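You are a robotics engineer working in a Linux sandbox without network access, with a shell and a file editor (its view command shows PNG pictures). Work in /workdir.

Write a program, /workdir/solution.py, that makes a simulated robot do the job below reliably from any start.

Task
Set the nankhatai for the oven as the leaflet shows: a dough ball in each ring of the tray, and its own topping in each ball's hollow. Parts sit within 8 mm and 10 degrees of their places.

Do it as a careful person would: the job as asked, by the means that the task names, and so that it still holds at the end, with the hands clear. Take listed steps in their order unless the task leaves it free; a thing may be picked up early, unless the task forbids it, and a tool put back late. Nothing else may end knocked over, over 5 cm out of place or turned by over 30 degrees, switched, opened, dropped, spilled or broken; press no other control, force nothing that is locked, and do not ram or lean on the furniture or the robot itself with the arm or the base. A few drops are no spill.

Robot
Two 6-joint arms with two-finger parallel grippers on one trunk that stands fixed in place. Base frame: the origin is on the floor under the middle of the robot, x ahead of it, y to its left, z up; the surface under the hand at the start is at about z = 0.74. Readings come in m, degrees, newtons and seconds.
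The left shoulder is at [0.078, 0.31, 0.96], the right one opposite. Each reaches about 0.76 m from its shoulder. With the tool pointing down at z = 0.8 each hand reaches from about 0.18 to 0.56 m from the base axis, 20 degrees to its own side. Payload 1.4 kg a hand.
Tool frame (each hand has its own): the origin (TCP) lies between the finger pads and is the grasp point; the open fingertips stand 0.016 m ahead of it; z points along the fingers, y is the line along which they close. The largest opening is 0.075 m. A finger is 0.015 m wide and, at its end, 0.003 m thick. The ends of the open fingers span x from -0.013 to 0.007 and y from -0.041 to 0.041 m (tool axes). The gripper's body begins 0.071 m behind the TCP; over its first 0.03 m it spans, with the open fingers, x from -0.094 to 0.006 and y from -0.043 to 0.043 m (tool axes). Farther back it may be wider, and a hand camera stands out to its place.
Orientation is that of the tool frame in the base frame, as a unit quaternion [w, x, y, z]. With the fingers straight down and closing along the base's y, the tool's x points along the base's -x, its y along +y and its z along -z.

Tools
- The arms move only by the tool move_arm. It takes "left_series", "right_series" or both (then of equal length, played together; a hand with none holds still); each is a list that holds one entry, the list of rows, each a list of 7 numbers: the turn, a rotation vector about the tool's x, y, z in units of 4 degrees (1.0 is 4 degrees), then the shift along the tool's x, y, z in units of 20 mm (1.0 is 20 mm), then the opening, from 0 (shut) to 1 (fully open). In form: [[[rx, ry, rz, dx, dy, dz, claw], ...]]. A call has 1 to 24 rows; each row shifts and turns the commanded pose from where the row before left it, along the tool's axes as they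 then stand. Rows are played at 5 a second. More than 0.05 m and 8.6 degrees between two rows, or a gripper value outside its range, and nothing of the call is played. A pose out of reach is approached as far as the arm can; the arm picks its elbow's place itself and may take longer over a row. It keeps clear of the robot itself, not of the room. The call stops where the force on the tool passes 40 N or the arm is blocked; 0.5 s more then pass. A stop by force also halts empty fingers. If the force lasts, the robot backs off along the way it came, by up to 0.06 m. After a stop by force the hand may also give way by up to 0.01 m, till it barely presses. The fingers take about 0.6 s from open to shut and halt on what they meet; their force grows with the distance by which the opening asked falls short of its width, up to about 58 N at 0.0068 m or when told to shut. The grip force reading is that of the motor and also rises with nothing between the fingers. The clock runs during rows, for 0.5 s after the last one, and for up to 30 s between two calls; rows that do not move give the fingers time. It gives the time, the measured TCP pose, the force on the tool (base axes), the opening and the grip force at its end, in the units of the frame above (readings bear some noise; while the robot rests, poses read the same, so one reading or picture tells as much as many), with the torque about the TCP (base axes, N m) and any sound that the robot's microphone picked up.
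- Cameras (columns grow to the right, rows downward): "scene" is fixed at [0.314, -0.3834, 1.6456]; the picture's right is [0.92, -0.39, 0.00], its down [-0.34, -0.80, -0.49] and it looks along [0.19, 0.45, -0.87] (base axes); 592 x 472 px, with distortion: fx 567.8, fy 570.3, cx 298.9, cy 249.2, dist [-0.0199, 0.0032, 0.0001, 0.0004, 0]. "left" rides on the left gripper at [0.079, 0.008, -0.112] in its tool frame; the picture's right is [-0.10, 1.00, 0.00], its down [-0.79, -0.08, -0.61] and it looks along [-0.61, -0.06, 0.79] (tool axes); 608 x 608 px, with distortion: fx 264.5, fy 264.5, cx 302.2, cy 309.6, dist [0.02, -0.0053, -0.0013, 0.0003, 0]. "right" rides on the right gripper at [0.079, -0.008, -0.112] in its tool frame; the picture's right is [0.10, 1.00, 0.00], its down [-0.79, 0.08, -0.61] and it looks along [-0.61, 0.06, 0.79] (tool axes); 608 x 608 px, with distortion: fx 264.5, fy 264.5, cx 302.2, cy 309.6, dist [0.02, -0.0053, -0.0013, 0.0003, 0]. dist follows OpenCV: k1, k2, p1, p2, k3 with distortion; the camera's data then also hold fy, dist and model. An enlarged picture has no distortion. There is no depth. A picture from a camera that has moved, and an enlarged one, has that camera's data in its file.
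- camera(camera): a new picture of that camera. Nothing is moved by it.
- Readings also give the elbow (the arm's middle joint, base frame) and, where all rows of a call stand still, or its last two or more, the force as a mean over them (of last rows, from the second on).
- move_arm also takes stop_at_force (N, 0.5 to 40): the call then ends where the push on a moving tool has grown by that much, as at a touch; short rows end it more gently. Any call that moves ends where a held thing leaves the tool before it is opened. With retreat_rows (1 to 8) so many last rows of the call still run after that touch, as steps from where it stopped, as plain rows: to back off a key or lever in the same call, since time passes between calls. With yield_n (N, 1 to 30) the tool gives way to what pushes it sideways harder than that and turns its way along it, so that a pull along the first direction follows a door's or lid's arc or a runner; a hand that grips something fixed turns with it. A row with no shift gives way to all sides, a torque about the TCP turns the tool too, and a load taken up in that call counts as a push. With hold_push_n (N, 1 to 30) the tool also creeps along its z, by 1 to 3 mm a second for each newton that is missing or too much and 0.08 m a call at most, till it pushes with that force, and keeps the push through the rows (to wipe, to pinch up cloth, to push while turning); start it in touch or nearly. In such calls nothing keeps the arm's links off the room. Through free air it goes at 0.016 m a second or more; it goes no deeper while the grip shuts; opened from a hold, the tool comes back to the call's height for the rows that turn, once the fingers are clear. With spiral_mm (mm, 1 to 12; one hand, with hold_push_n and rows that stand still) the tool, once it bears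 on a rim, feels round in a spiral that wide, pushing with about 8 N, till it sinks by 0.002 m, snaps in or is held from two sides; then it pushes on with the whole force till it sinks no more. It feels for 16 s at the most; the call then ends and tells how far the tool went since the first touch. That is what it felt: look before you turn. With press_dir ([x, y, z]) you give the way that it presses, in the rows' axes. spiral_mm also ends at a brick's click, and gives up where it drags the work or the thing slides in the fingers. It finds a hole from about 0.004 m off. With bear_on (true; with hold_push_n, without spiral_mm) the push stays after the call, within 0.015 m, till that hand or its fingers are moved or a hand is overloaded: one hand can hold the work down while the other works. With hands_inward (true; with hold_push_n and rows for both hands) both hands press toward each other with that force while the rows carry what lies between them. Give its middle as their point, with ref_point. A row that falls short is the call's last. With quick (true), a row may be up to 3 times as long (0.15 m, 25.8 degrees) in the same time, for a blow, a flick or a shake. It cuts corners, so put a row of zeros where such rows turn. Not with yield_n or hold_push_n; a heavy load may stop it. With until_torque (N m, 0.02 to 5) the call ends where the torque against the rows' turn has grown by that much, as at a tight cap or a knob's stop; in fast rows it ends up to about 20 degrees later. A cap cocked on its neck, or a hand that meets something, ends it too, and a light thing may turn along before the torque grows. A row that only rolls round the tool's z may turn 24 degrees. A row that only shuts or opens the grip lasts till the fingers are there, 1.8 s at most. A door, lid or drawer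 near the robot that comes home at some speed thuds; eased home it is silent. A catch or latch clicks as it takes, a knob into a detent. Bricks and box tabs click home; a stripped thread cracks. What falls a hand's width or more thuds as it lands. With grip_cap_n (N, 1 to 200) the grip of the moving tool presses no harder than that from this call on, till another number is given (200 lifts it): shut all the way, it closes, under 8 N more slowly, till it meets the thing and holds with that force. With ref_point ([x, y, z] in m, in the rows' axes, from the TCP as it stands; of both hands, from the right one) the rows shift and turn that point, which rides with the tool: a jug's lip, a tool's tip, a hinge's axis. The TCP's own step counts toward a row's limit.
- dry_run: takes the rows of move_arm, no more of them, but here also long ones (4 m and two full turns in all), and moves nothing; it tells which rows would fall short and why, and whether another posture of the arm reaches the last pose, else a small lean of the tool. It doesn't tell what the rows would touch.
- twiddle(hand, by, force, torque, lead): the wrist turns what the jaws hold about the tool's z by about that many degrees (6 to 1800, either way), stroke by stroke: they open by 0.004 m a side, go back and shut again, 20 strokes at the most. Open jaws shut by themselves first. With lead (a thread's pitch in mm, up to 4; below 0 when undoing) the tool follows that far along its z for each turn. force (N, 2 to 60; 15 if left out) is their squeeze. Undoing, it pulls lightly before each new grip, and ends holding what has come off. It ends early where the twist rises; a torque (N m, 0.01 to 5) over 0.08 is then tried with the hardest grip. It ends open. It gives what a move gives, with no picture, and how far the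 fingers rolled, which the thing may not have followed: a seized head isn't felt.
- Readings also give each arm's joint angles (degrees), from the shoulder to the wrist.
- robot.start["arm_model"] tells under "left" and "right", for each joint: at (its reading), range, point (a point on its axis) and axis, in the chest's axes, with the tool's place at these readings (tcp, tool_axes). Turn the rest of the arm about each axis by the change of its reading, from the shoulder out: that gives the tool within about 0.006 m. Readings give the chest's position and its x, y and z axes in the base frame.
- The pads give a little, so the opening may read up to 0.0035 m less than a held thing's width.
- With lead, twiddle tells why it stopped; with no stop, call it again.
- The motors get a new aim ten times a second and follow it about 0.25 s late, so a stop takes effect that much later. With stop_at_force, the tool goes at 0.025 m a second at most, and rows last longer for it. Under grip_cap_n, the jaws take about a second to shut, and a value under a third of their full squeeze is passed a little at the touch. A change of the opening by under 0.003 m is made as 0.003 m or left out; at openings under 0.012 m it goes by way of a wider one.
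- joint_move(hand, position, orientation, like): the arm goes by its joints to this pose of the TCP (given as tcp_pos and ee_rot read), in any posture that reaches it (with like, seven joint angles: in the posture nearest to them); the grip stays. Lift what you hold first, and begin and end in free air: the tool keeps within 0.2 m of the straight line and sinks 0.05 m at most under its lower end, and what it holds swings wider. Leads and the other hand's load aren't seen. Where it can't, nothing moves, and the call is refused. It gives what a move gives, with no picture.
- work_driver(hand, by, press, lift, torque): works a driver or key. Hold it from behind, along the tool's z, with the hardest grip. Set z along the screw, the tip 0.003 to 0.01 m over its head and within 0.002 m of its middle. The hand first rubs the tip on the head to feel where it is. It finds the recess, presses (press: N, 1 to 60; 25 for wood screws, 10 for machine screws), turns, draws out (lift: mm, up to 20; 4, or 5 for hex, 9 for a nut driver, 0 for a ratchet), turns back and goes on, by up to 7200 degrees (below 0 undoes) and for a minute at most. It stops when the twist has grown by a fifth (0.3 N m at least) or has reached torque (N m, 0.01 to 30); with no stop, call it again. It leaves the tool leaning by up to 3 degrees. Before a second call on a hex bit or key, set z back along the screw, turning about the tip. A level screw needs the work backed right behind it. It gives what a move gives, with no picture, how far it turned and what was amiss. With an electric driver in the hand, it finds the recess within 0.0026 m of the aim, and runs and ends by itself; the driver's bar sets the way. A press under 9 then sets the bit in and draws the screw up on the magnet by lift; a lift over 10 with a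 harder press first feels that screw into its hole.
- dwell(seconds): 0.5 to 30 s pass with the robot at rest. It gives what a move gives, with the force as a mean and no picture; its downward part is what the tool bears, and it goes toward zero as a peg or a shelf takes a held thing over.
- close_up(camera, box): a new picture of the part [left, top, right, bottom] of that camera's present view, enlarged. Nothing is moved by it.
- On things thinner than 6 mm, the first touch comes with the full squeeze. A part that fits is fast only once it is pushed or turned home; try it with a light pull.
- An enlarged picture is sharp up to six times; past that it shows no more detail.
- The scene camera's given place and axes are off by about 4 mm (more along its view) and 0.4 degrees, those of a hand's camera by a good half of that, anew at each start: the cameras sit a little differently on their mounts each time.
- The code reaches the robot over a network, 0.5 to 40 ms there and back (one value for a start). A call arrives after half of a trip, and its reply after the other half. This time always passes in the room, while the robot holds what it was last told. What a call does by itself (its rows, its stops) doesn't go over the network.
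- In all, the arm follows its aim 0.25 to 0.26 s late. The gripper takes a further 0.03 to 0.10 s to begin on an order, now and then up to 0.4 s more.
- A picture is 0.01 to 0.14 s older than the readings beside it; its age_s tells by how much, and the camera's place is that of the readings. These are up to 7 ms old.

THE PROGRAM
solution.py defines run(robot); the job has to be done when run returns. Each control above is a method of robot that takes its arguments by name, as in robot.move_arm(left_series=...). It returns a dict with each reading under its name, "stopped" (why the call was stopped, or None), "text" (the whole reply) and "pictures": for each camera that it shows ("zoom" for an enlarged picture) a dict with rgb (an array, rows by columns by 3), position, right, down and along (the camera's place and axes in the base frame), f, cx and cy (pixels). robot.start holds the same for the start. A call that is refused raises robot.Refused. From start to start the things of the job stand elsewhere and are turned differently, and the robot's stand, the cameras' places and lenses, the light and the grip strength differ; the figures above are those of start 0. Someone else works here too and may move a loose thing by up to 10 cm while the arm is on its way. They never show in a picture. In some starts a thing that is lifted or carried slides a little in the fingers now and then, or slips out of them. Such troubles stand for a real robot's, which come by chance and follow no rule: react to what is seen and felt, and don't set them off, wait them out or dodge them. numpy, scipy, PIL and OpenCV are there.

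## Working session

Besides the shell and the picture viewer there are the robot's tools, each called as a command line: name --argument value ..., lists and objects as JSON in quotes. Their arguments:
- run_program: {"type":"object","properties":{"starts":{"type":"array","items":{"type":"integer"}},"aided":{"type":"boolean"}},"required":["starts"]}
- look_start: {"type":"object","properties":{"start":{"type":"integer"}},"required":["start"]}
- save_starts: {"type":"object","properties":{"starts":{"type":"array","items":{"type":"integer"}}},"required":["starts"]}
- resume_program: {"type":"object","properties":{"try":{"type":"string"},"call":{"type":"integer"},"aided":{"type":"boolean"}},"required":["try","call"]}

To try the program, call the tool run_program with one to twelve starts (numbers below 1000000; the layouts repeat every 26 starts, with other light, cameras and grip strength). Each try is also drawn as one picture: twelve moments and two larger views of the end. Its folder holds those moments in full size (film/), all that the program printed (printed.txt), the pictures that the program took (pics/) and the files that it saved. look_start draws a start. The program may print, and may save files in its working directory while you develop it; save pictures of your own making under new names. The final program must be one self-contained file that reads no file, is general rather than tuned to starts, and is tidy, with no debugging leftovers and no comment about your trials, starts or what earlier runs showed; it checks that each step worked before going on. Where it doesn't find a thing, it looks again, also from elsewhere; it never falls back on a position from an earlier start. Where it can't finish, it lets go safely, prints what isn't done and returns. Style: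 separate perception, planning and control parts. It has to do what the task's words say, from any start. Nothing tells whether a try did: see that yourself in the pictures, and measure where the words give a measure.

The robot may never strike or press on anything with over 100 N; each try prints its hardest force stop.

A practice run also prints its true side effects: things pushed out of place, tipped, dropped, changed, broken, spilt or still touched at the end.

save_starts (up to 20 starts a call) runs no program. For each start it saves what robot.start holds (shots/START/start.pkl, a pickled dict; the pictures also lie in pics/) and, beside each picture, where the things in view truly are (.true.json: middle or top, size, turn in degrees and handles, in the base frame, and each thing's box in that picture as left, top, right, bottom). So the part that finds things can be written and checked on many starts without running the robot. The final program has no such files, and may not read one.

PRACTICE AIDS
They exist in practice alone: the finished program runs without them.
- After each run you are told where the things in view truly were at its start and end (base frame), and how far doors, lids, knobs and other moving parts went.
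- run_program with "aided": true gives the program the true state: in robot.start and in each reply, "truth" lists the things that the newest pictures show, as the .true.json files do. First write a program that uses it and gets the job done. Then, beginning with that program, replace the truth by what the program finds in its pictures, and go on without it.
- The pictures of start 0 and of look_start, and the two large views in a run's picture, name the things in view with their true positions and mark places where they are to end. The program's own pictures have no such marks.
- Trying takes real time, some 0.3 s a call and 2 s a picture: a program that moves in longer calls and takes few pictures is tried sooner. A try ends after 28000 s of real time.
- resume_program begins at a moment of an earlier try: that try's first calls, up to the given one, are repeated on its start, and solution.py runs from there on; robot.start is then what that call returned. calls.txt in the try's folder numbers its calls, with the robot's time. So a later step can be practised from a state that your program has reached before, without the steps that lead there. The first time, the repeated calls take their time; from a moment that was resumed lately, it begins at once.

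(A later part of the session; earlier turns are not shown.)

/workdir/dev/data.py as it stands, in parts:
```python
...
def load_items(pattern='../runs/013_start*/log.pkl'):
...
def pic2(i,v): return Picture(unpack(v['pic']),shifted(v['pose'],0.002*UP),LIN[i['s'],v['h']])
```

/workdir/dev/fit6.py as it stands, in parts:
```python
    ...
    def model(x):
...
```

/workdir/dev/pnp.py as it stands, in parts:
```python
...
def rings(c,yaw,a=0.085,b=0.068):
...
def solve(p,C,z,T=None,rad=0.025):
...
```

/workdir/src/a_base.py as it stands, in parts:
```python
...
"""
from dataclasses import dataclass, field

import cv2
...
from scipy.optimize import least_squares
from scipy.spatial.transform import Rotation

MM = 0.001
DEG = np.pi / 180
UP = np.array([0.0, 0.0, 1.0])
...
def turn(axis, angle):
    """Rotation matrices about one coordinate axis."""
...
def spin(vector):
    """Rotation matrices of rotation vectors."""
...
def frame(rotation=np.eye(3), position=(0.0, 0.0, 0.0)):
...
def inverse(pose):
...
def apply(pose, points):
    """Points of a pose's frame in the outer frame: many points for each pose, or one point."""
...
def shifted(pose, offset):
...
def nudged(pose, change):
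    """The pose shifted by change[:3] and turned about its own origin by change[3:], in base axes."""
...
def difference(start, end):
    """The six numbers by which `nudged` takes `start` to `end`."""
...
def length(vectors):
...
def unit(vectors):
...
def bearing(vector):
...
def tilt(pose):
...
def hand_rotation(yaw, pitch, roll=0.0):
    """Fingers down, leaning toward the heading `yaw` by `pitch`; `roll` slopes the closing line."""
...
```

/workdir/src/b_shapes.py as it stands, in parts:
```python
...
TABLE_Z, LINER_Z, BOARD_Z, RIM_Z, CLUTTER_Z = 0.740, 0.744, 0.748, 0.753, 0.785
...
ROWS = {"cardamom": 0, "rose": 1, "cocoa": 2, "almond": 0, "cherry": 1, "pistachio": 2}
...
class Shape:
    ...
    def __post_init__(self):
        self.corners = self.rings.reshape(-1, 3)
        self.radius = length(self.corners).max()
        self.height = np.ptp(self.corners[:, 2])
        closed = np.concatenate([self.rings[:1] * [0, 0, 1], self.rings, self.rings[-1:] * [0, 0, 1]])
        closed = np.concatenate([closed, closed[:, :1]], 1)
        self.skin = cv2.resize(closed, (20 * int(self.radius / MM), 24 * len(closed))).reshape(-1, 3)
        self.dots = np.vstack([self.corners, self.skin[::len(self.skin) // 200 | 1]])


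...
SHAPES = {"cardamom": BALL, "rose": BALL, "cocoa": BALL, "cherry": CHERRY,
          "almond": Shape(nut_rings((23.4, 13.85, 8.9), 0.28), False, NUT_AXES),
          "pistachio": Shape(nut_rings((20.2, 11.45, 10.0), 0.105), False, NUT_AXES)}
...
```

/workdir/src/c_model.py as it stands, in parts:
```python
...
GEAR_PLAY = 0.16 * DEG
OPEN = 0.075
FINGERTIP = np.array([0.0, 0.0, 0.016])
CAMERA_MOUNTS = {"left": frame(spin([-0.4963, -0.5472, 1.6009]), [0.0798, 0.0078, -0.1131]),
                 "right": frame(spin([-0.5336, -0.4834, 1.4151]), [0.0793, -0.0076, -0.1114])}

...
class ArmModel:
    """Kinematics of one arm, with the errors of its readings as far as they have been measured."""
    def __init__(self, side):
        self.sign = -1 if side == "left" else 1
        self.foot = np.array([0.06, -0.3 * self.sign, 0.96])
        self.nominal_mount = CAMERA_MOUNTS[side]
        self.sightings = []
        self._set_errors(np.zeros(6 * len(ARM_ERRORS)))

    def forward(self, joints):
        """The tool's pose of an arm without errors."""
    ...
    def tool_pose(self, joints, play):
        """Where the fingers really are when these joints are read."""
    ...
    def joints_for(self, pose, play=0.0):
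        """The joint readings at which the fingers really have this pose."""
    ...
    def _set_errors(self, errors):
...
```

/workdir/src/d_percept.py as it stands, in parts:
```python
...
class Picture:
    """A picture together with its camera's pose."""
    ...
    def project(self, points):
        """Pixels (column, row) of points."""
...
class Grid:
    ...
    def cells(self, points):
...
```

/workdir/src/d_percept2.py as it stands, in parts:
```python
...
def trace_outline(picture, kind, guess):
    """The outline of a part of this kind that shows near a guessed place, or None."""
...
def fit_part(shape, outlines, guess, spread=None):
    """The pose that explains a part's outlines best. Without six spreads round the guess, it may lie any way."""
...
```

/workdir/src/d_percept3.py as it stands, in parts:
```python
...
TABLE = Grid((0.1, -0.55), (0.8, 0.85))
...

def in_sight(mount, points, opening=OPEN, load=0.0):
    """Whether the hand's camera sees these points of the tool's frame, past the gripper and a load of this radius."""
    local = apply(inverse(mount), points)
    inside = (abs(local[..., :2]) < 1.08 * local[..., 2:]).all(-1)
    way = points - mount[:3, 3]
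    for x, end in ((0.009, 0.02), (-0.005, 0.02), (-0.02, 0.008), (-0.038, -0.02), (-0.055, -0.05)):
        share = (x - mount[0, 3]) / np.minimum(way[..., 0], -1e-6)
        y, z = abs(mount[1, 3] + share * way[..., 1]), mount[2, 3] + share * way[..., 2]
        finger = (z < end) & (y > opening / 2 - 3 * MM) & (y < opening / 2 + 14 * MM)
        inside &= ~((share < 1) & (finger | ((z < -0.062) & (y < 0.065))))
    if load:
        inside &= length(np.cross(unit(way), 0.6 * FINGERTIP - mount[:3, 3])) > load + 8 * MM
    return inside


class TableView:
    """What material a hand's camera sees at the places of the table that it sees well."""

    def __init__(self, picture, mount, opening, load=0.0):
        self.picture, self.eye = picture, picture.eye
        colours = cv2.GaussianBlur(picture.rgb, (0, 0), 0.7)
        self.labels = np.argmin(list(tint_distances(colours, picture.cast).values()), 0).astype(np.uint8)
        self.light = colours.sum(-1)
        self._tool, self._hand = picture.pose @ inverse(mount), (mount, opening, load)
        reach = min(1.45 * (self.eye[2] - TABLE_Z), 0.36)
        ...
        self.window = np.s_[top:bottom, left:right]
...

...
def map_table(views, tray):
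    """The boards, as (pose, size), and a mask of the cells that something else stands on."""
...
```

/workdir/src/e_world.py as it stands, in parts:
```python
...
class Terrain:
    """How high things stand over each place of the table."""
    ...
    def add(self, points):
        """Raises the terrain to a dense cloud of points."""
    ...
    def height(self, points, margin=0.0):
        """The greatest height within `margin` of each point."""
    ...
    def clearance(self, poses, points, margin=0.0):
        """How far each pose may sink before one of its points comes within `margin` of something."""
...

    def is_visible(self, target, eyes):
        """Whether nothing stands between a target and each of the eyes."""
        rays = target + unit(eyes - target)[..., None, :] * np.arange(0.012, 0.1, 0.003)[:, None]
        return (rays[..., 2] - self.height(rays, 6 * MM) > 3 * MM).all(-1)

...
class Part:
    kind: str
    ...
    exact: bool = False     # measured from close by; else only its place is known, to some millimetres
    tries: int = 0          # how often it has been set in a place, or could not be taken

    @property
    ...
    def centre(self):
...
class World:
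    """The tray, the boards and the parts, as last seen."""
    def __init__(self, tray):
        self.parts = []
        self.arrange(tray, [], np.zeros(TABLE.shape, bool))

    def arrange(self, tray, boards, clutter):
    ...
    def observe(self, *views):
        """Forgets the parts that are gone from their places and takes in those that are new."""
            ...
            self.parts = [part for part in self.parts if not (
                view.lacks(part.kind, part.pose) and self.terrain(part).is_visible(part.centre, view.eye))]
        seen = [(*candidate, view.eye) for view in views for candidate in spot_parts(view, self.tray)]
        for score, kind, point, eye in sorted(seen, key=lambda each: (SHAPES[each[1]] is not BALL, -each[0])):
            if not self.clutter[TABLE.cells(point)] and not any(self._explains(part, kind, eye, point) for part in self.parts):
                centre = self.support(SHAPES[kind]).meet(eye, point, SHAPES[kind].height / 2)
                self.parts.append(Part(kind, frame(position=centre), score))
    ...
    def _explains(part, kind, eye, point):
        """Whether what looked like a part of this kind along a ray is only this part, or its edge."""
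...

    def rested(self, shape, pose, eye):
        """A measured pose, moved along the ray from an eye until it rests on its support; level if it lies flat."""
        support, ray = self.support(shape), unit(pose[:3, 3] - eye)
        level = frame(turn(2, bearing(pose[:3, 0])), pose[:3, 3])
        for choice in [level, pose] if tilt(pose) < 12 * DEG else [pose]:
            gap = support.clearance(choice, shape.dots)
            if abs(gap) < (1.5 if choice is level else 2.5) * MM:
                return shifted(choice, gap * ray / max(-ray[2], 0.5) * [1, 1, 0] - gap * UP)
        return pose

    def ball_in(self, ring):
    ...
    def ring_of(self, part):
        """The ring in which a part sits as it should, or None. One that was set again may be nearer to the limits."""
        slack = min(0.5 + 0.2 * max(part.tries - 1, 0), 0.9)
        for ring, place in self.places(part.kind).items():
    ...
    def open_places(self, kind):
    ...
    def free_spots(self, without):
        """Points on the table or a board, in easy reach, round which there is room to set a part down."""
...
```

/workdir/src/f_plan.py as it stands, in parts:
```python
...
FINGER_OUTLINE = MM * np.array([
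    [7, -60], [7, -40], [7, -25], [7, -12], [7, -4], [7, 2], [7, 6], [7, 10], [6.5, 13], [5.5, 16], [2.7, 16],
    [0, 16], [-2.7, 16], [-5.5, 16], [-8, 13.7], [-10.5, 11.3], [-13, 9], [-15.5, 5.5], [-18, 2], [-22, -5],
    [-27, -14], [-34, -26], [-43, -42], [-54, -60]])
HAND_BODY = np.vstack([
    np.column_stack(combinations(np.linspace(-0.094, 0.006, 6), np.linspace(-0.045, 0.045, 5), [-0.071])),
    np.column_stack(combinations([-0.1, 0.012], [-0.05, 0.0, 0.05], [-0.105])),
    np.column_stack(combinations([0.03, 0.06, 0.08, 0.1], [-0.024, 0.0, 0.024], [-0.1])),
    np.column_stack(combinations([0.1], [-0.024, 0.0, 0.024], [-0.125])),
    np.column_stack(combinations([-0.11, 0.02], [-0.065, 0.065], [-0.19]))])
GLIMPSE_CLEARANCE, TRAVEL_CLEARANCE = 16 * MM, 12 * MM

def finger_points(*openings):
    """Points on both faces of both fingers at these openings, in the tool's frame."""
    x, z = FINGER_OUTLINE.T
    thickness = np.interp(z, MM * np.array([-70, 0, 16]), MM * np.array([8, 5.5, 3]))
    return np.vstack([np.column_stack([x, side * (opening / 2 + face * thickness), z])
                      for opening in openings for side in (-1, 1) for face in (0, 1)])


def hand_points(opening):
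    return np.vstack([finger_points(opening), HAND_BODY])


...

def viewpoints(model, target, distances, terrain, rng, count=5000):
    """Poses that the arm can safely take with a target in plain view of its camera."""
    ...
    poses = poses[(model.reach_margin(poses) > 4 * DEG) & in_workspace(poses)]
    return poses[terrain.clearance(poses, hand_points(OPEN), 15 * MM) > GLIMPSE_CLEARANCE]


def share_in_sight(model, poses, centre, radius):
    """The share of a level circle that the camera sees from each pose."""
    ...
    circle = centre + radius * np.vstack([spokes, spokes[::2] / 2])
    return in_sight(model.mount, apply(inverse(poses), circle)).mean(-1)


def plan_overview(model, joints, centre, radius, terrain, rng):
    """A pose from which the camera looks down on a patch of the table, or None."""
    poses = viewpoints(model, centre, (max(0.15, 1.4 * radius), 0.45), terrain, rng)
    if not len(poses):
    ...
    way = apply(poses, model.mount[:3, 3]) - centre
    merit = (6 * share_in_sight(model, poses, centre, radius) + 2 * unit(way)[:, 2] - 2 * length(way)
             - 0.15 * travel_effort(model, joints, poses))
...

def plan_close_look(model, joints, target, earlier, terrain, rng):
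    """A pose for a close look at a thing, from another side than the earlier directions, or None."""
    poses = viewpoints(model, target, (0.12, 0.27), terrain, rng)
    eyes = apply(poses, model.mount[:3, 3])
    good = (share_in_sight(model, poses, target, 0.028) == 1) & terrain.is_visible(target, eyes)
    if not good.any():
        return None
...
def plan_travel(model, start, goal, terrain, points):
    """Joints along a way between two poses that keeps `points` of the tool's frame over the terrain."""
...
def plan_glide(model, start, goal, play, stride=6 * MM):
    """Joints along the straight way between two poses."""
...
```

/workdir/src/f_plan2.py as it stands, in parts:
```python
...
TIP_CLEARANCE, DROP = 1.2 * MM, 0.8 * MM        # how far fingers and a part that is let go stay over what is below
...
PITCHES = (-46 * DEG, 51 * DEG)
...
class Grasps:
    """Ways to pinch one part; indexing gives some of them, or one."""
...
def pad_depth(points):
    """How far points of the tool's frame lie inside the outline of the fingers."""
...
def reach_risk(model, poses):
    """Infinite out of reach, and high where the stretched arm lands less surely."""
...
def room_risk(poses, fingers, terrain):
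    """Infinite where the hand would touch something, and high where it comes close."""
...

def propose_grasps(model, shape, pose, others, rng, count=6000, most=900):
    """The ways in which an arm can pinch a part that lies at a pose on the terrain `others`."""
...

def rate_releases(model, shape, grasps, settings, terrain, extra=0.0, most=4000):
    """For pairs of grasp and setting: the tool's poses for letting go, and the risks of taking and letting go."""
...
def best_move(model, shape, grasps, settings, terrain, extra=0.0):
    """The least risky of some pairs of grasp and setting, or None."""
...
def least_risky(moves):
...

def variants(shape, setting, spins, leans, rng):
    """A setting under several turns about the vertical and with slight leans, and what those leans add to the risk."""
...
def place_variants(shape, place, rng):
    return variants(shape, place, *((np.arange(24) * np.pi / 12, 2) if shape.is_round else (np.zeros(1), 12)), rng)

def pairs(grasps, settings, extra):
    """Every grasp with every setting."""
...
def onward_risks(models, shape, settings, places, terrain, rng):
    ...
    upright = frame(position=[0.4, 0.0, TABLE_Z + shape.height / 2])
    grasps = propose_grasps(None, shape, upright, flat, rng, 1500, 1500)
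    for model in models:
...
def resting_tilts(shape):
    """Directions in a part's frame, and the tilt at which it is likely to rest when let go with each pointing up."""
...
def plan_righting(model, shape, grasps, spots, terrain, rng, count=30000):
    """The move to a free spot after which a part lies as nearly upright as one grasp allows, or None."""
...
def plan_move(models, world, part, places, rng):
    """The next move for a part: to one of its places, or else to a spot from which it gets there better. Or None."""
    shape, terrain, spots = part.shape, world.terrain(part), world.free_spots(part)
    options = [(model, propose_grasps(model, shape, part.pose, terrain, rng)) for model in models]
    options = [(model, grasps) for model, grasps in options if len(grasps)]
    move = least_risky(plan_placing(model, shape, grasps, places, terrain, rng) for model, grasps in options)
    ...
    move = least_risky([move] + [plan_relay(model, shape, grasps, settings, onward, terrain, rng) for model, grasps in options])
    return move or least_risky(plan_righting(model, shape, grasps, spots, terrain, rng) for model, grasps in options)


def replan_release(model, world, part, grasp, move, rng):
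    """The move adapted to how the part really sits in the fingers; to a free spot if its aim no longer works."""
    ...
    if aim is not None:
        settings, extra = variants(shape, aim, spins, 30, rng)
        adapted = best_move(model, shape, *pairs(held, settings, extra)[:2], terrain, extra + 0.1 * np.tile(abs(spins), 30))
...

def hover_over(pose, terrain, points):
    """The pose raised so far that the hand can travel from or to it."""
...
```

```bash
cd /workdir; python - <<'E'
def sub(f,a,b,n=1):
    s=open(f).read(); assert s.count(a)>=1,(f,a); open(f,'w').write(s.replace(a,b))
f='src/a_base.py'
sub(f,'from dataclasses import dataclass, field\n','from dataclasses import dataclass, replace\nfrom functools import cache\n')
sub(f,'from scipy.spatial.transform','from scipy.spatial import cKDTree\nfrom scipy.spatial.transform')
f='src/b_shapes.py'
sub(f,'''        closed = np.concatenate([self.rings[:1]''','''        levels, areas = self.rings.mean(1), self.rings[..., :2].var(1).sum(1)
        self.centre_of_mass = np.average(levels, 0, areas * np.convolve(np.diff(levels[:, 2]), [1, 1]))
        closed = np.concatenate([self.rings[:1]''')
f='src/c_model.py'
sub(f,'''        self.sign = -1 if side''','''        self.side = side
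        self.sign = -1 if side''')
f='src/e_world.py'
sub(f,'''    def is_visible(self, target, eyes):
        """Whether nothing stands between a target and each of the eyes."""
        rays = target + unit(eyes - target)[..., None, :] * np.arange(0.012, 0.1, 0.003)[:, None]
''','''    def is_visible(self, part, eyes):
        """Whether nothing stands between a part and each of the eyes."""
        rays = part.centre + unit(eyes - part.centre)[..., None, :] * (part.shape.radius + MM * np.arange(5, 80, 3))[:, None]
''')
sub(f,'is_visible(part.centre, view.eye)','is_visible(part, view.eye)')
sub(f,'''    tries: int = 0          # how often it has been set in a place, or could not be taken
''','''    placings: int = 0       # how often it has been set in a final place
    failures: int = 0
''')
sub(f,'part.tries - 1','part.placings - 1')
sub(f,'''        self.parts = []
        self.arrange(''','''        self.parts = []
        self.mirages = []       # what looked like a part from afar, but not from close by
        self.arrange(''')
sub(f,'''            if not self.clutter[TABLE.cells(point)] and not any(self._explains(part, kind, eye, point) for part in self.parts):
''','''            known = self.parts + [mirage for mirage in self.mirages if mirage.kind == kind]
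            if not self.clutter[TABLE.cells(point)] and not any(self._explains(part, kind, eye, point) for part in known):
''')
sub(f,'''    def rested(self, shape, pose, eye):
        """A measured pose, moved along the ray from an eye until it rests on its support; level if it lies flat."""
        support, ray = self.support(shape), unit(pose[:3, 3] - eye)
        level = frame(turn(2, bearing(pose[:3, 0])), pose[:3, 3])
        for choice in [level, pose] if tilt(pose) < 12 * DEG else [pose]:
            gap = support.clearance(choice, shape.dots)
            if abs(gap) < (1.5 if choice is level else 2.5) * MM:
                return shifted(choice, gap * ray / max(-ray[2], 0.5) * [1, 1, 0] - gap * UP)
        return pose
''','''    def record(self, part, pose, eye):
        """Takes in a part's measured pose, moved along the ray from an eye until it rests; level if it lies flat."""
        support, ray = self.support(part.shape), unit(pose[:3, 3] - eye)
        level = frame(turn(2, bearing(pose[:3, 0])), pose[:3, 3])
        for choice in [level, pose] if tilt(pose) < 12 * DEG else [pose]:
            gap = support.clearance(choice, part.shape.dots)
            if abs(gap) < (1.5 if choice is level else 2.5) * MM:
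                pose = shifted(choice, gap * ray / max(-ray[2], 0.5) * [1, 1, 0] - gap * UP)
                break
        part.pose, part.exact = pose, True
        self.parts = [other for other in self.parts
                      if other is not part and length(other.centre - part.centre) > 7 * MM] + [part]
''')
f='src/f_plan.py'
sub(f,'''    [-27, -14], [-34, -26], [-43, -42], [-54, -60]])''','''    [-24.5, -9.5], [-27, -14], [-30.5, -20], [-34, -26], [-38.5, -34], [-43, -42], [-54, -60]])''')
sub(f,'''    """Points on both faces of both fingers at these openings, in the tool's frame."""
    x, z = FINGER_OUTLINE.T
    thickness = np.interp(z, MM * np.array([-70, 0, 16]), MM * np.array([8, 5.5, 3]))
    return np.vstack([np.column_stack([x, side * (opening / 2 + face * thickness), z])
                      for opening in openings for side in (-1, 1) for face in (0, 1)])
''','''    """Points on both faces of both fingers at these openings (numbers or arrays), in the tool's frame."""
    x, z = FINGER_OUTLINE.T
    thickness = np.interp(z, MM * np.array([-70, 0, 16]), MM * np.array([8, 5.5, 3]))
    faces = [side * (np.asarray(opening)[..., None] / 2 + face * thickness)
             for opening in openings for side in (-1, 1) for face in (0, 1)]
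    return np.concatenate([np.stack(np.broadcast_arrays(x, y, z), -1) for y in faces], -2)
''')
sub(f,'''def hand_points(opening):
    return np.vstack([finger_points(opening), HAND_BODY])
''','''def hand_points(opening, load=NO_LOAD):
    return np.vstack([finger_points(opening), HAND_BODY, load])
''')
sub(f,'GLIMPSE_CLEARANCE, TRAVEL','NO_LOAD = np.zeros((0, 3))\nGLIMPSE_CLEARANCE, TRAVEL')
sub(f,'def viewpoints(model, target, distances, terrain, rng, count=5000):','def viewpoints(model, target, distances, terrain, rng, load=NO_LOAD, count=5000):')
sub(f,'''    return poses[terrain.clearance(poses, hand_points(OPEN), 15 * MM) > GLIMPSE_CLEARANCE]


def share_in_sight(model, poses, centre, radius):''','''    return poses[terrain.clearance(poses, hand_points(OPEN, load), 15 * MM) > GLIMPSE_CLEARANCE]


def share_in_sight(model, poses, centre, radius, opening=OPEN, load=NO_LOAD):''')
sub(f,'apply(inverse(poses), circle)).mean(-1)','apply(inverse(poses), circle), opening, load).mean(-1)')
sub(f,'''def plan_overview(model, joints, centre, radius, terrain, rng):''','''def plan_overview(model, joints, centre, radius, terrain, rng, opening=OPEN, load=NO_LOAD):''')
sub(f,'0.45), terrain, rng)','0.45), terrain, rng, load)')
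sub(f,'''share_in_sight(model, poses, centre, radius) + 2''','''share_in_sight(model, poses, centre, radius, opening, load) + 2''')
sub(f,'''def plan_close_look(model, joints, target, earlier, terrain, rng):
    """A pose for a close look at a thing, from another side than the earlier directions, or None."""
    poses = viewpoints(model, target, (0.12, 0.27), terrain, rng)
    eyes = apply(poses, model.mount[:3, 3])
    good = (share_in_sight(model, poses, target, 0.028) == 1) & terrain.is_visible(target, eyes)
''','''def plan_close_look(model, joints, part, earlier, world, rng):
    """A pose for a close look at a part, from another side than the earlier directions, or None."""
    target = part.centre
    poses = viewpoints(model, target, (0.12, 0.27), world.terrain(), rng)
    eyes = apply(poses, model.mount[:3, 3])
    good = (share_in_sight(model, poses, target, 0.028) == 1) & world.terrain(part).is_visible(part, eyes)
''')
s=open(f).read();s=s.replace('NO_LOAD = np.zeros((0, 3))\n','');open(f,'w').write(s)
f='src/c_model.py'
sub(f,'FINGERTIP = np.array([0.0, 0.0, 0.016])\n','FINGERTIP = np.array([0.0, 0.0, 0.016])\nNO_LOAD = np.zeros((0, 3))      # a load is given by points of it in the tool\'s frame\n')
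f='src/d_percept3.py'
sub(f,'def in_sight(mount, points, opening=OPEN, load=0.0):','def in_sight(mount, points, opening=OPEN, load=NO_LOAD):')
sub(f,'past the gripper and a load of this radius','past the gripper and its load')
sub(f,'''    if load:
        inside &= length(np.cross(unit(way), 0.6 * FINGERTIP - mount[:3, 3])) > load + 8 * MM
''','''    if len(load):
        middle = load.mean(0)
        inside &= length(np.cross(unit(way), middle - mount[:3, 3])) > length(load - middle).max() + 6 * MM
''')
sub(f,'opening, load=0.0):','opening, load=NO_LOAD):')
f='src/f_plan2.py'
s=open(f).read()
a=s.index('def propose_grasps');b=s.index('def rate_releases')
s=s[:a]+'''def propose_grasps(shape, pose, others, rng, count=8000):
    """Ways to pinch a part that lies at a pose on the terrain `others`, whichever arm may reach them."""
    axes, slacks = map(np.array, zip(*shape.grip_axes))
    choice, off = rng.integers(len(axes), size=count), rng.normal(0, 0.5, (count, 3)) * rng.random((count, 1)) ** 2
    lines = (pose[:3, :3] @ spin(off * slacks[choice, None]) @ axes[choice, :, None])[..., 0] * rng.choice([-1, 1], (count, 1))
    choice, off, lines = (each[abs(lines[:, 2]) < 0.75] for each in (choice, off, lines))
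    count = len(choice)
    rotations = hand_rotation(bearing(lines) - np.pi / 2, rng.uniform(*PITCHES, count), np.arcsin(lines[:, 2]))

    reach = axes @ shape.corners.T
    ends = [np.exp((side * reach - (side * reach).max(1, keepdims=True)) / (0.2 * MM)) for side in (-1, 1)]
    middles = apply(pose, sum(end @ shape.corners / end.sum(1, keepdims=True) for end in ends) / 2)[choice]
    pads = np.column_stack([rng.uniform(-4, 3, count), np.zeros(count), rng.uniform(9, 12, count)]) * MM
    tools = frame(rotations, middles - (rotations @ pads[..., None])[..., 0])
    widths, gaps = np.ptp(reach, axis=1)[choice], rng.choice([3, 4.5, 6, 6, 9], count) * MM

    whole = Terrain(others.heights)
    whole.add(apply(pose, shape.skin))
    open_fingers, closing = finger_points(widths + 2 * gaps), finger_points(widths + gaps, widths)
    room = np.minimum(whole.clearance(tools, open_fingers, 1.5 * MM), others.clearance(tools, closing, MM))
    tools = shifted(tools, np.maximum(TIP_CLEARANCE - room, 0)[:, None] * UP)
    depth = pad_depth(apply(inverse(tools), middles[:, None])[:, 0])
    lengthwise = (axes[choice, 0] == 1) & (not shape.is_round)
    risks = (0.3 * length(off) ** 2 + 0.5 * lines[:, 2] ** 2 + 0.4 * np.exp(-gaps / (3 * MM)) + 0.15 * lengthwise
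             + 0.5 * np.exp(-np.maximum(depth, -5 * MM) / (1.5 * MM)) + room_risk(tools, open_fingers, others))
    return Grasps(inverse(pose) @ tools, widths, widths + 2 * gaps, risks)[risks < 2]


def within_reach(model, grasps, pose, most=900):
    """Those grasps that an arm reaches when the part lies at this pose."""
    risks = grasps.risks + reach_risk(model, pose @ grasps.holds)
    return replace(grasps, risks=risks)[np.nonzero(risks < 2)[0][:most]]


'''+s[b:]
s=s.replace('propose_grasps(None, shape, upright, flat, rng, 1500, 1500)','propose_grasps(shape, upright, flat, rng, 2000)')
s=s.replace('''    options = [(model, propose_grasps(model, shape, part.pose, terrain, rng)) for model in models]
''','''    proposed = propose_grasps(shape, part.pose, terrain, rng)
    options = [(model, within_reach(model, proposed, part.pose)) for model in models]
''')
s=s.replace('''    return move or least_risky(plan_righting(model, shape, grasps, spots, terrain, rng) for model, grasps in options)
''','''    if move and tilt(part.pose) < 15 * DEG:
        return move
    return least_risky([move] + [plan_righting(model, shape, grasps, spots, terrain, rng) for model, grasps in options])
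''')
a=s.index('def replan_release');b=s.index('def hover_over')
s=s[:a]+'''def adapt_move(model, world, part, move, rng):
    """A move adapted to the latest grasp and table; to a free spot if its aim no longer works. Or None."""
    shape, terrain, held = part.shape, world.terrain(), move.grasp[None]
    if move.ring is None:
        aim, spins = move.setting, DEG * np.arange(-6, 7, 3)
    else:
        aim, spins = world.open_places(part.kind).get(move.ring), np.zeros(1)
        if aim is not None and shape.is_round:
            aim, spins = frame(turn(2, bearing(move.setting[:3, 0])), aim[:3, 3]), DEG * np.arange(-180, 180, 5)
    if aim is not None:
        settings, extra = variants(shape, aim, spins, 30, rng)
        held_so, settings, extra = pairs(held, settings, extra + 0.2 * np.tile(abs(spins), 30))
        adapted = best_move(model, shape, held_so, settings, terrain, extra)
        if adapted:
            return replace(adapted, ring=move.ring)
    return plan_righting(model, shape, held, world.free_spots(None), terrain, rng)


'''+s[b:]
s=s.replace('def variants(shape, setting,','def variants(setting,').replace('variants(shape, aim,','variants(aim,').replace('return variants(shape, place,','return variants(place,')
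open(f,'w').write(s)
E
cat > src/g_control.py <<'E'


# ======================================================================================
# Control
# ======================================================================================

ROW_TURN, ROW_SHIFT, MOST_ROWS = 4 * DEG, 20 * MM, 24
JOINT_FRICTION = DEG * np.array([0.2, 0.7, 0.35, 0.25, 0.28, 0.22])     # by how much a sliding joint trails its aim
LAST_STRETCH = DEG * np.array([0, 1.5, -1.6, 0.95, 0, 0])       # a short way down on which no lifting joint sticks
GRIP_FORCE = 4.0        # well under what dents the dough


class Blocked(Exception):
    """The robot stopped a move."""


class Arm:
    """Moves one arm so that its fingers really get where they are sent, and works its camera."""

    def __init__(self, robot, side):
        self.robot, self.side = robot, side
        self.model = ArmModel(side)
        self.play = np.zeros(6)             # which side of its gear play each joint lies on
        self.way = np.zeros(6)              # which way each joint was last driven
        self.droop = np.zeros(6)            # reading less aim, apart from friction
        self.claw = 1.0
        self.load = NO_LOAD
        self.cast = None
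        self.joints = None
        self._lens = Picture(robot.start["pictures"][side])
        self._read(robot.start)
        self.aim = self.joints

    @property
    def pose(self):
        return self.model.tool_pose(self.joints, self.play)

    @property
    def camera_pose(self):
        return self.model.camera_pose(self.joints, self.play)

    def picture(self):
        return Picture(self.robot.camera(camera=self.side)["pictures"][self.side], self.camera_pose, self.cast)

    def view(self):
        return TableView(self.picture(), self.model.mount, self.opening, self.load)

    def close_up(self, centre, radius):
        """An enlarged picture of a ball-shaped part of the room, as far as that is in view."""
        self._lens.pose = self.camera_pose
        pixels = self._lens.project(centre + radius * np.vstack([np.eye(3), -np.eye(3)]))
        middle, size = self._lens.project(centre), self._lens.rgb.shape[0]
        half = np.clip(abs(pixels - middle).max(), size / 12, size / 2)
        middle = np.clip(middle, half, size - half)
        box = [int(edge) for edge in np.r_[middle - half, middle + half]]
        return Picture(self.robot.close_up(camera=self.side, box=box)["pictures"]["zoom"], self.camera_pose, self.cast)

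    def set_opening(self, opening):
        """Opens the fingers so far; 0 shuts them gently on what lies between them."""
        self.claw = float(np.clip(opening / OPEN, 0, 1))
        for _ in range(4):
            before = self.opening
            self._send([self.aim] * 2, grip_cap_n=GRIP_FORCE)
            if abs(self.opening - opening) < MM or abs(self.opening - before) < 0.3 * MM:
                break

    def travel(self, goal, terrain, opening=None):
        """Goes to a pose over everything on the table, and changes the opening on the way."""
        points = hand_points(self.opening, self.load)
        if opening is not None:
            self.claw = float(min(opening / OPEN, 1))
            points = np.vstack([points, finger_points(opening)])
        self._follow(plan_travel(self.model, self.pose, goal, terrain, points))

    def rise(self, terrain):
        """Goes straight up until the hand is free to travel."""
        goal = hover_over(self.pose, terrain, hand_points(self.opening, self.load))
        self._follow(plan_glide(self.model, self.pose, goal, self.play), still=0)

    def settle(self, goal, sideways, above, below):
        """Brings the fingertips down to a pose, again and again until they are within slowly widening bounds."""
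        target = apply(goal, FINGERTIP)
        for slack in np.linspace(1, 2, 8):
            joints = self.model.joints_for(goal, self.play)
            if abs(joints[0] - self.joints[0]) < 0.3 * DEG:     # the wrist makes small steps sideways better
                joints[0] = self.joints[0]
            tips = apply(self.model.tool_pose(joints + 1e-4 * np.eye(6) * [0, 1, 1, 1, 1, 0], self.play), FINGERTIP)
            slopes = (tips - tips[0]).T / 1e-4
            steer = np.linalg.pinv(slopes, 0.01)
            joints = joints + steer @ (target - tips[0])
            stretch = LAST_STRETCH - steer @ (slopes @ LAST_STRETCH + 6 * MM * UP)
            path = plan_glide(self.model, self.pose, self.model.tool_pose(joints - stretch, self.play), self.play)
            self._follow([*path[:-1], joints - stretch, joints - stretch, joints - stretch / 2, joints])
            miss = (apply(self.pose, FINGERTIP) - target) / slack
            if length(miss[:2]) < sideways and -below < miss[2] < above:
                return True
        return False

    def _follow(self, path, still=2):
        """Drives the joint readings along a path, aiming ahead of each by its friction."""
        before, aim, aims = self.joints, self.aim, []
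        driven = np.zeros(6, bool)
        for joints in path:
            moving = abs(joints - before) > 0.06 * DEG
            self.way = np.where(moving, np.sign(joints - before), self.way)
            aim = np.where(moving, joints - self.droop + JOINT_FRICTION * self.way, aim)
            before, driven = np.where(moving, joints, before), driven | moving
            aims.append(aim)
        self._send(aims + [aim] * still)
        self.droop = self.droop + (0.35 if still else 0) * driven * (self.joints - before)

    def _send(self, aims, **options):
        """Plays the rows that take the robot's commanded pose through the poses of these joint aims."""
        rows, pose = [], self.model.forward(self.aim)
        for goal in self.model.forward(np.array(aims)):
            extent = difference(pose, goal)
            parts = int(max(length(extent[:3]) / 0.045, length(extent[3:]) / (8 * DEG))) + 1
            for _ in range(parts):
                shift, twist = (extent / parts).reshape(2, 3) @ pose[:3, :3]
                rows.append([*map(float, twist / ROW_TURN), *map(float, shift / ROW_SHIFT), self.claw])
                pose = nudged(pose, extent / parts)
        for first in range(0, len(rows), MOST_ROWS):
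            reply = self.robot.move_arm(**{self.side + "_series": [rows[first:first + MOST_ROWS]]}, **options)
            self._read(reply)
            if reply["stopped"]:
                self.aim = self.joints - self.droop + JOINT_FRICTION * self.way
                raise Blocked(reply["stopped"])
        self.aim = aims[-1]

    def _read(self, reply):
        """Takes in a reply; the tool's pose refines the coarsely rounded joint angles."""
        joints = DEG * np.array(reply[self.side + "_joint angles"], float)[[0, 1, 3, 4, 5, 6]]
        w, *xyz = reply[self.side + "_ee_rot"]
        read = frame(Rotation.from_quat([*xyz, w]).as_matrix(), reply[self.side + "_tcp_pos"])
        pose, weights = self.model.forward(joints), np.array([5, 5, 5, 0.8, 0.8, 0.8])
        slopes = (difference(pose, self.model.forward(joints + 1e-4 * np.eye(6))) * weights).T / 1e-4
        joints = joints + np.linalg.solve(slopes.T @ slopes + np.eye(6), slopes.T @ (difference(pose, read) * weights))
        if self.joints is not None:
            self.play = np.clip(self.play + (joints - self.joints) / GEAR_PLAY, -1, 1)
        self.joints, self.opening = joints, reply[self.side + "_grip_width"]
E
cd dev; cat > t_plan.py <<'E'
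exec(open('common.py').read());exec(open('data.py').read())
for k in ('cherry','almond','pistachio','rose'):
    sh=SHAPES[k];ups,t=resting_tilts(sh);a=np.arccos(ups[:,2])/DEG
    side=abs(ups[:,0])<0.1 if not sh.is_round else a>-1
    print(k,sh.centre_of_mass*1000,len(sh.dots),[(b,int(t[side&(abs(a-b)<4)].mean()/DEG)) for b in range(10,180,8)])
rng=np.random.default_rng(0);models=[ArmModel('left'),ArmModel('right')]
for m in models: m._set_errors(np.zeros(36))
def desc(T):
    return 'yaw %4.0f pitch %3.0f roll %3.0f'%(bearing(T[:3,1])/DEG-90,np.arctan2(-T[2,0],-T[2,2])/DEG,np.arcsin(T[2,1])/DEG)
for s in sys.argv[1:]:
    L=pickle.load(open(f'../runs/013_start{s}/log.pkl','rb'));s=int(s);tray=shifted(L['tray'],(LINER_Z-L['tray'][2,3])*UP)
    V=[TableView(pic2(dict(s=s),o),L['cal'][o['h']]['mount'],OPEN) for o in L['over']]
    W=World(tray);W.arrange(tray,*map_table(V,tray));W.observe(*V);W.parts=[p for p in W.parts if p.score>0.75 and p.centre[0]<0.67]
    I=load_items(f'../runs/013_start{s}/log.pkl')
    for p in list(W.parts):
        m=[i for i in I if length(p.centre-i['t']['centre'])<0.012 and i['kind']==p.kind]
        if m:
            O=[trace_outline(pic2(m[0],v),p.kind,p.centre) for v in m[0]['views']];O=[o for o in O if o];W.record(p,fit_part(p.shape,O,p.pose).pose,O[-1].eye)
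        else: p.pose=frame(turn(2,rng.uniform(0,7)),[*p.centre[:2],W.ground.height(p.centre)+p.shape.height/2]);p.exact=True
    for kind in ROWS:
        for n in range(12):
            places=W.open_places(kind);loose=[p for p in W.parts if p.kind==kind and W.ring_of(p) is None]
            if not places: break
            if not loose:
                r,pl=list(places.items())[0];W.parts.append(Part(kind,pl,exact=True));continue
            p=min(loose,key=lambda p:(p.failures,p.centre[0]));t0=time.time();mv=plan_move(models,W,p,places,rng)
            if mv is None: print(s,kind,p.centre,'NONE');p.failures+=1;W.parts.remove(p);continue
            T=p.pose@mv.grasp.holds
            print(s,'%-9s'%kind,p.centre[:2],'t%3.0f'%(tilt(p.pose)/DEG),mv.side[0],'w%.0f gap%.1f'%(mv.grasp.widths*1000,(mv.grasp.openings-mv.grasp.widths)*500),desc(T),'r%.2f'%mv.grasp.risks,'->',mv.ring,mv.setting[:2,3],'t%3.0f'%(tilt(mv.setting)/DEG),desc(mv.release),'drop %.1f'%(1000*(mv.release-mv.setting@mv.grasp.holds)[2,3]),'risk %.2f'%mv.risk,'%.1fs'%(time.time()-t0))
            P=mv.setting;ups,t=resting_tilts(p.shape);rest=t[np.argmax(ups@P[2,:3])]
            if rest<20*DEG: P=frame(turn(2,bearing(P[:3,0])),P[:3,3])
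            p.pose=shifted(P,-W.support(p.shape).clearance(P,p.shape.dots)*UP)
E
export OMP_NUM_THREADS=1 OPENBLAS_NUM_THREADS=1; python t_plan.py 19
```

```text
cherry [-0.00  0.00 -0.77] 321 [(10, 0), (18, 0), (26, 0), (34, 0), (42, 13), (50, 37), (58, 54), (66, 63), (74, 80), (82, 90), (90, 90), (98, 99), (106, 113), (114, 120), (122, 120), (130, 129), (138, 149), (146, 166), (154, 167), (162, 171), (170, 177), (178, 180)]
almond [-0.00  0.00 -0.21] 321 [(10, 0), (18, 0), (26, 0), (34, 0), (42, 0), (50, 1), (58, 13), (66, 25), (74, 40), (82, 52), (90, 91), (98, 101), (106, 122), (114, 148), (122, 161), (130, 169), (138, 173), (146, 179), (154, 180), (162, 180), (170, 180), (178, 180)]
pistachio [-0.00  0.00 -0.24] 319 [(10, 0), (18, 0), (26, 4), (34, 23), (42, 36), (50, 42), (58, 57), (66, 71), (74, 75), (82, 84), (90, 95), (98, 96), (106, 102), (114, 116), (122, 125), (130, 126), (138, 142), (146, 167), (154, 180), (162, 180), (170, 180), (178, 180)]
rose [-0.00 -0.00 -1.03] 536 [(10, 0), (18, 0), (26, 0), (34, 0), (42, 0), (50, 0), (58, 0), (66, 0), (74, 9), (82, 39), (90, 79), (98, 129), (106, 169), (114, 180), (122, 180), (130, 180), (138, 180), (146, 180), (154, 179), (162, 179), (170, 180), (178, 180)]
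19 cardamom  [ 0.47  0.48] t  0 l w41 gap9.0 yaw  -49 pitch  44 roll   0 r0.06 -> 0 [ 0.61  0.16] t  0 yaw   -0 pitch  44 roll   0 drop 0.8 risk 0.07 1.6s
19 cardamom  [ 0.49  0.38] t  0 l w41 gap9.0 yaw  -67 pitch  44 roll  -0 r0.06 -> 1 [ 0.61  0.07] t  0 yaw  -22 pitch  44 roll  -0 drop 0.8 risk 0.07 1.4s
19 cardamom  [ 0.59  0.27] t  0 l w41 gap9.0 yaw   24 pitch  44 roll  -0 r0.07 -> 2 [ 0.61 -0.01] t  0 yaw  -23 pitch  44 roll  -0 drop 0.8 risk 0.11 0.8s
19 rose      [ 0.42  0.28] t  0 l w41 gap9.0 yaw   75 pitch  42 roll  -0 r0.05 -> 3 [ 0.54  0.16] t  0 yaw  -15 pitch  42 roll  -0 drop 0.8 risk 0.06 2.0s
19 rose      [ 0.53  0.44] t  0 l w41 gap9.0 yaw   -7 pitch  43 roll  -0 r0.05 -> 4 [ 0.54  0.07] t  0 yaw   -8 pitch  43 roll  -0 drop 0.8 risk 0.06 1.3s
19 rose      [ 0.58  0.35] t  0 l w41 gap9.0 yaw   26 pitch  42 roll  -0 r0.06 -> 5 [ 0.54 -0.01] t  0 yaw   -8 pitch  42 roll  -0 drop 0.8 risk 0.07 1.1s
19 cocoa     [ 0.50  0.26] t  0 l w41 gap9.0 yaw -121 pitch -31 roll   0 r0.05 -> 6 [ 0.47  0.16] t  0 yaw -262 pitch -31 roll   0 drop 0.8 risk 0.06 1.7s
19 almond    [ 0.44 -0.32] t179 r w14 gap9.0 yaw    2 pitch  50 roll   0 r0.20 -> None [ 0.28 -0.12] t 90 yaw    7 pitch -41 roll   8 drop 0.8 risk 4.48 1.9s
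19 almond    [ 0.28 -0.12] t 90 r w14 gap9.0 yaw    7 pitch  17 roll   8 r0.06 -> None [ 0.34 -0.24] t 33 yaw -123 pitch -39 roll  -3 drop 0.8 risk 1.81 2.3s
19 almond    [ 0.34 -0.24] t  0 r w14 gap9.0 yaw   60 pitch  -1 roll  -0 r0.12 -> None [ 0.37 -0.09] t  0 yaw  -74 pitch  -1 roll  -0 drop 0.8 risk 0.83 2.0s
19 almond    [ 0.37 -0.09] t  0 l w23 gap9.0 yaw   15 pitch  40 roll   0 r0.34 -> 0 [ 0.61  0.16] t  0 yaw   -0 pitch  40 roll   0 drop 2.9 risk 0.45 0.8s
19 almond    [ 0.46 -0.12] t  0 r w23 gap9.0 yaw   90 pitch  44 roll  -0 r0.33 -> 2 [ 0.61 -0.01] t  0 yaw   -1 pitch  44 roll  -0 drop 2.9 risk 0.49 0.6s
19 almond    [ 0.63 -0.28] t 56 r w14 gap9.0 yaw    5 pitch  31 roll  25 r0.77 -> None [ 0.37 -0.18] t 32 yaw   80 pitch  50 roll   1 drop 0.8 risk 2.51 1.5s
19 almond    [ 0.37 -0.18] t  0 l w23 gap9.0 yaw  -10 pitch  44 roll   0 r0.34 -> 1 [ 0.61  0.07] t  0 yaw   -0 pitch  44 roll   0 drop 3.0 risk 0.46 0.8s
19 cherry    [ 0.47 -0.22] t  0 r w18 gap9.0 yaw   60 pitch  34 roll   0 r0.08 -> 5 [ 0.54 -0.01] t  0 yaw   30 pitch  34 roll   0 drop 2.9 risk 0.19 1.8s
19 cherry    [ 0.51 -0.26] t  0 r w18 gap9.0 yaw   45 pitch  45 roll  -0 r0.08 -> 4 [ 0.54  0.07] t  0 yaw   45 pitch  45 roll  -0 drop 2.9 risk 0.20 0.8s
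19 cherry    [ 0.61 -0.19] t  0 r w18 gap9.0 yaw   30 pitch  48 roll   0 r0.11 -> 3 [ 0.54  0.16] t  0 yaw   45 pitch  48 roll   0 drop 2.9 risk 0.30 0.7s
19 pistachio [ 0.50 -0.10] t 97 l w20 gap9.0 yaw  -92 pitch  42 roll   3 r0.57 -> None [ 0.34  0.30] t 19 yaw -236 pitch -37 roll  -1 drop 2.1 risk 2.26 3.1s
19 pistachio [ 0.34  0.30] t  0 l w11 gap9.0 yaw   33 pitch  -8 roll   0 r0.09 -> 6 [ 0.47  0.16] t  0 yaw  -90 pitch  -8 roll   0 drop 1.7 risk 0.14 1.1s
19 pistachio [ 0.57 -0.32] t  0 r w11 gap6.0 yaw   64 pitch  25 roll   0 r0.22 -> 8 [ 0.47 -0.01] t  0 yaw -270 pitch  25 roll   0 drop 0.9 risk 0.27 0.9s
19 pistachio [ 0.61 -0.10  0.75] NONE
```

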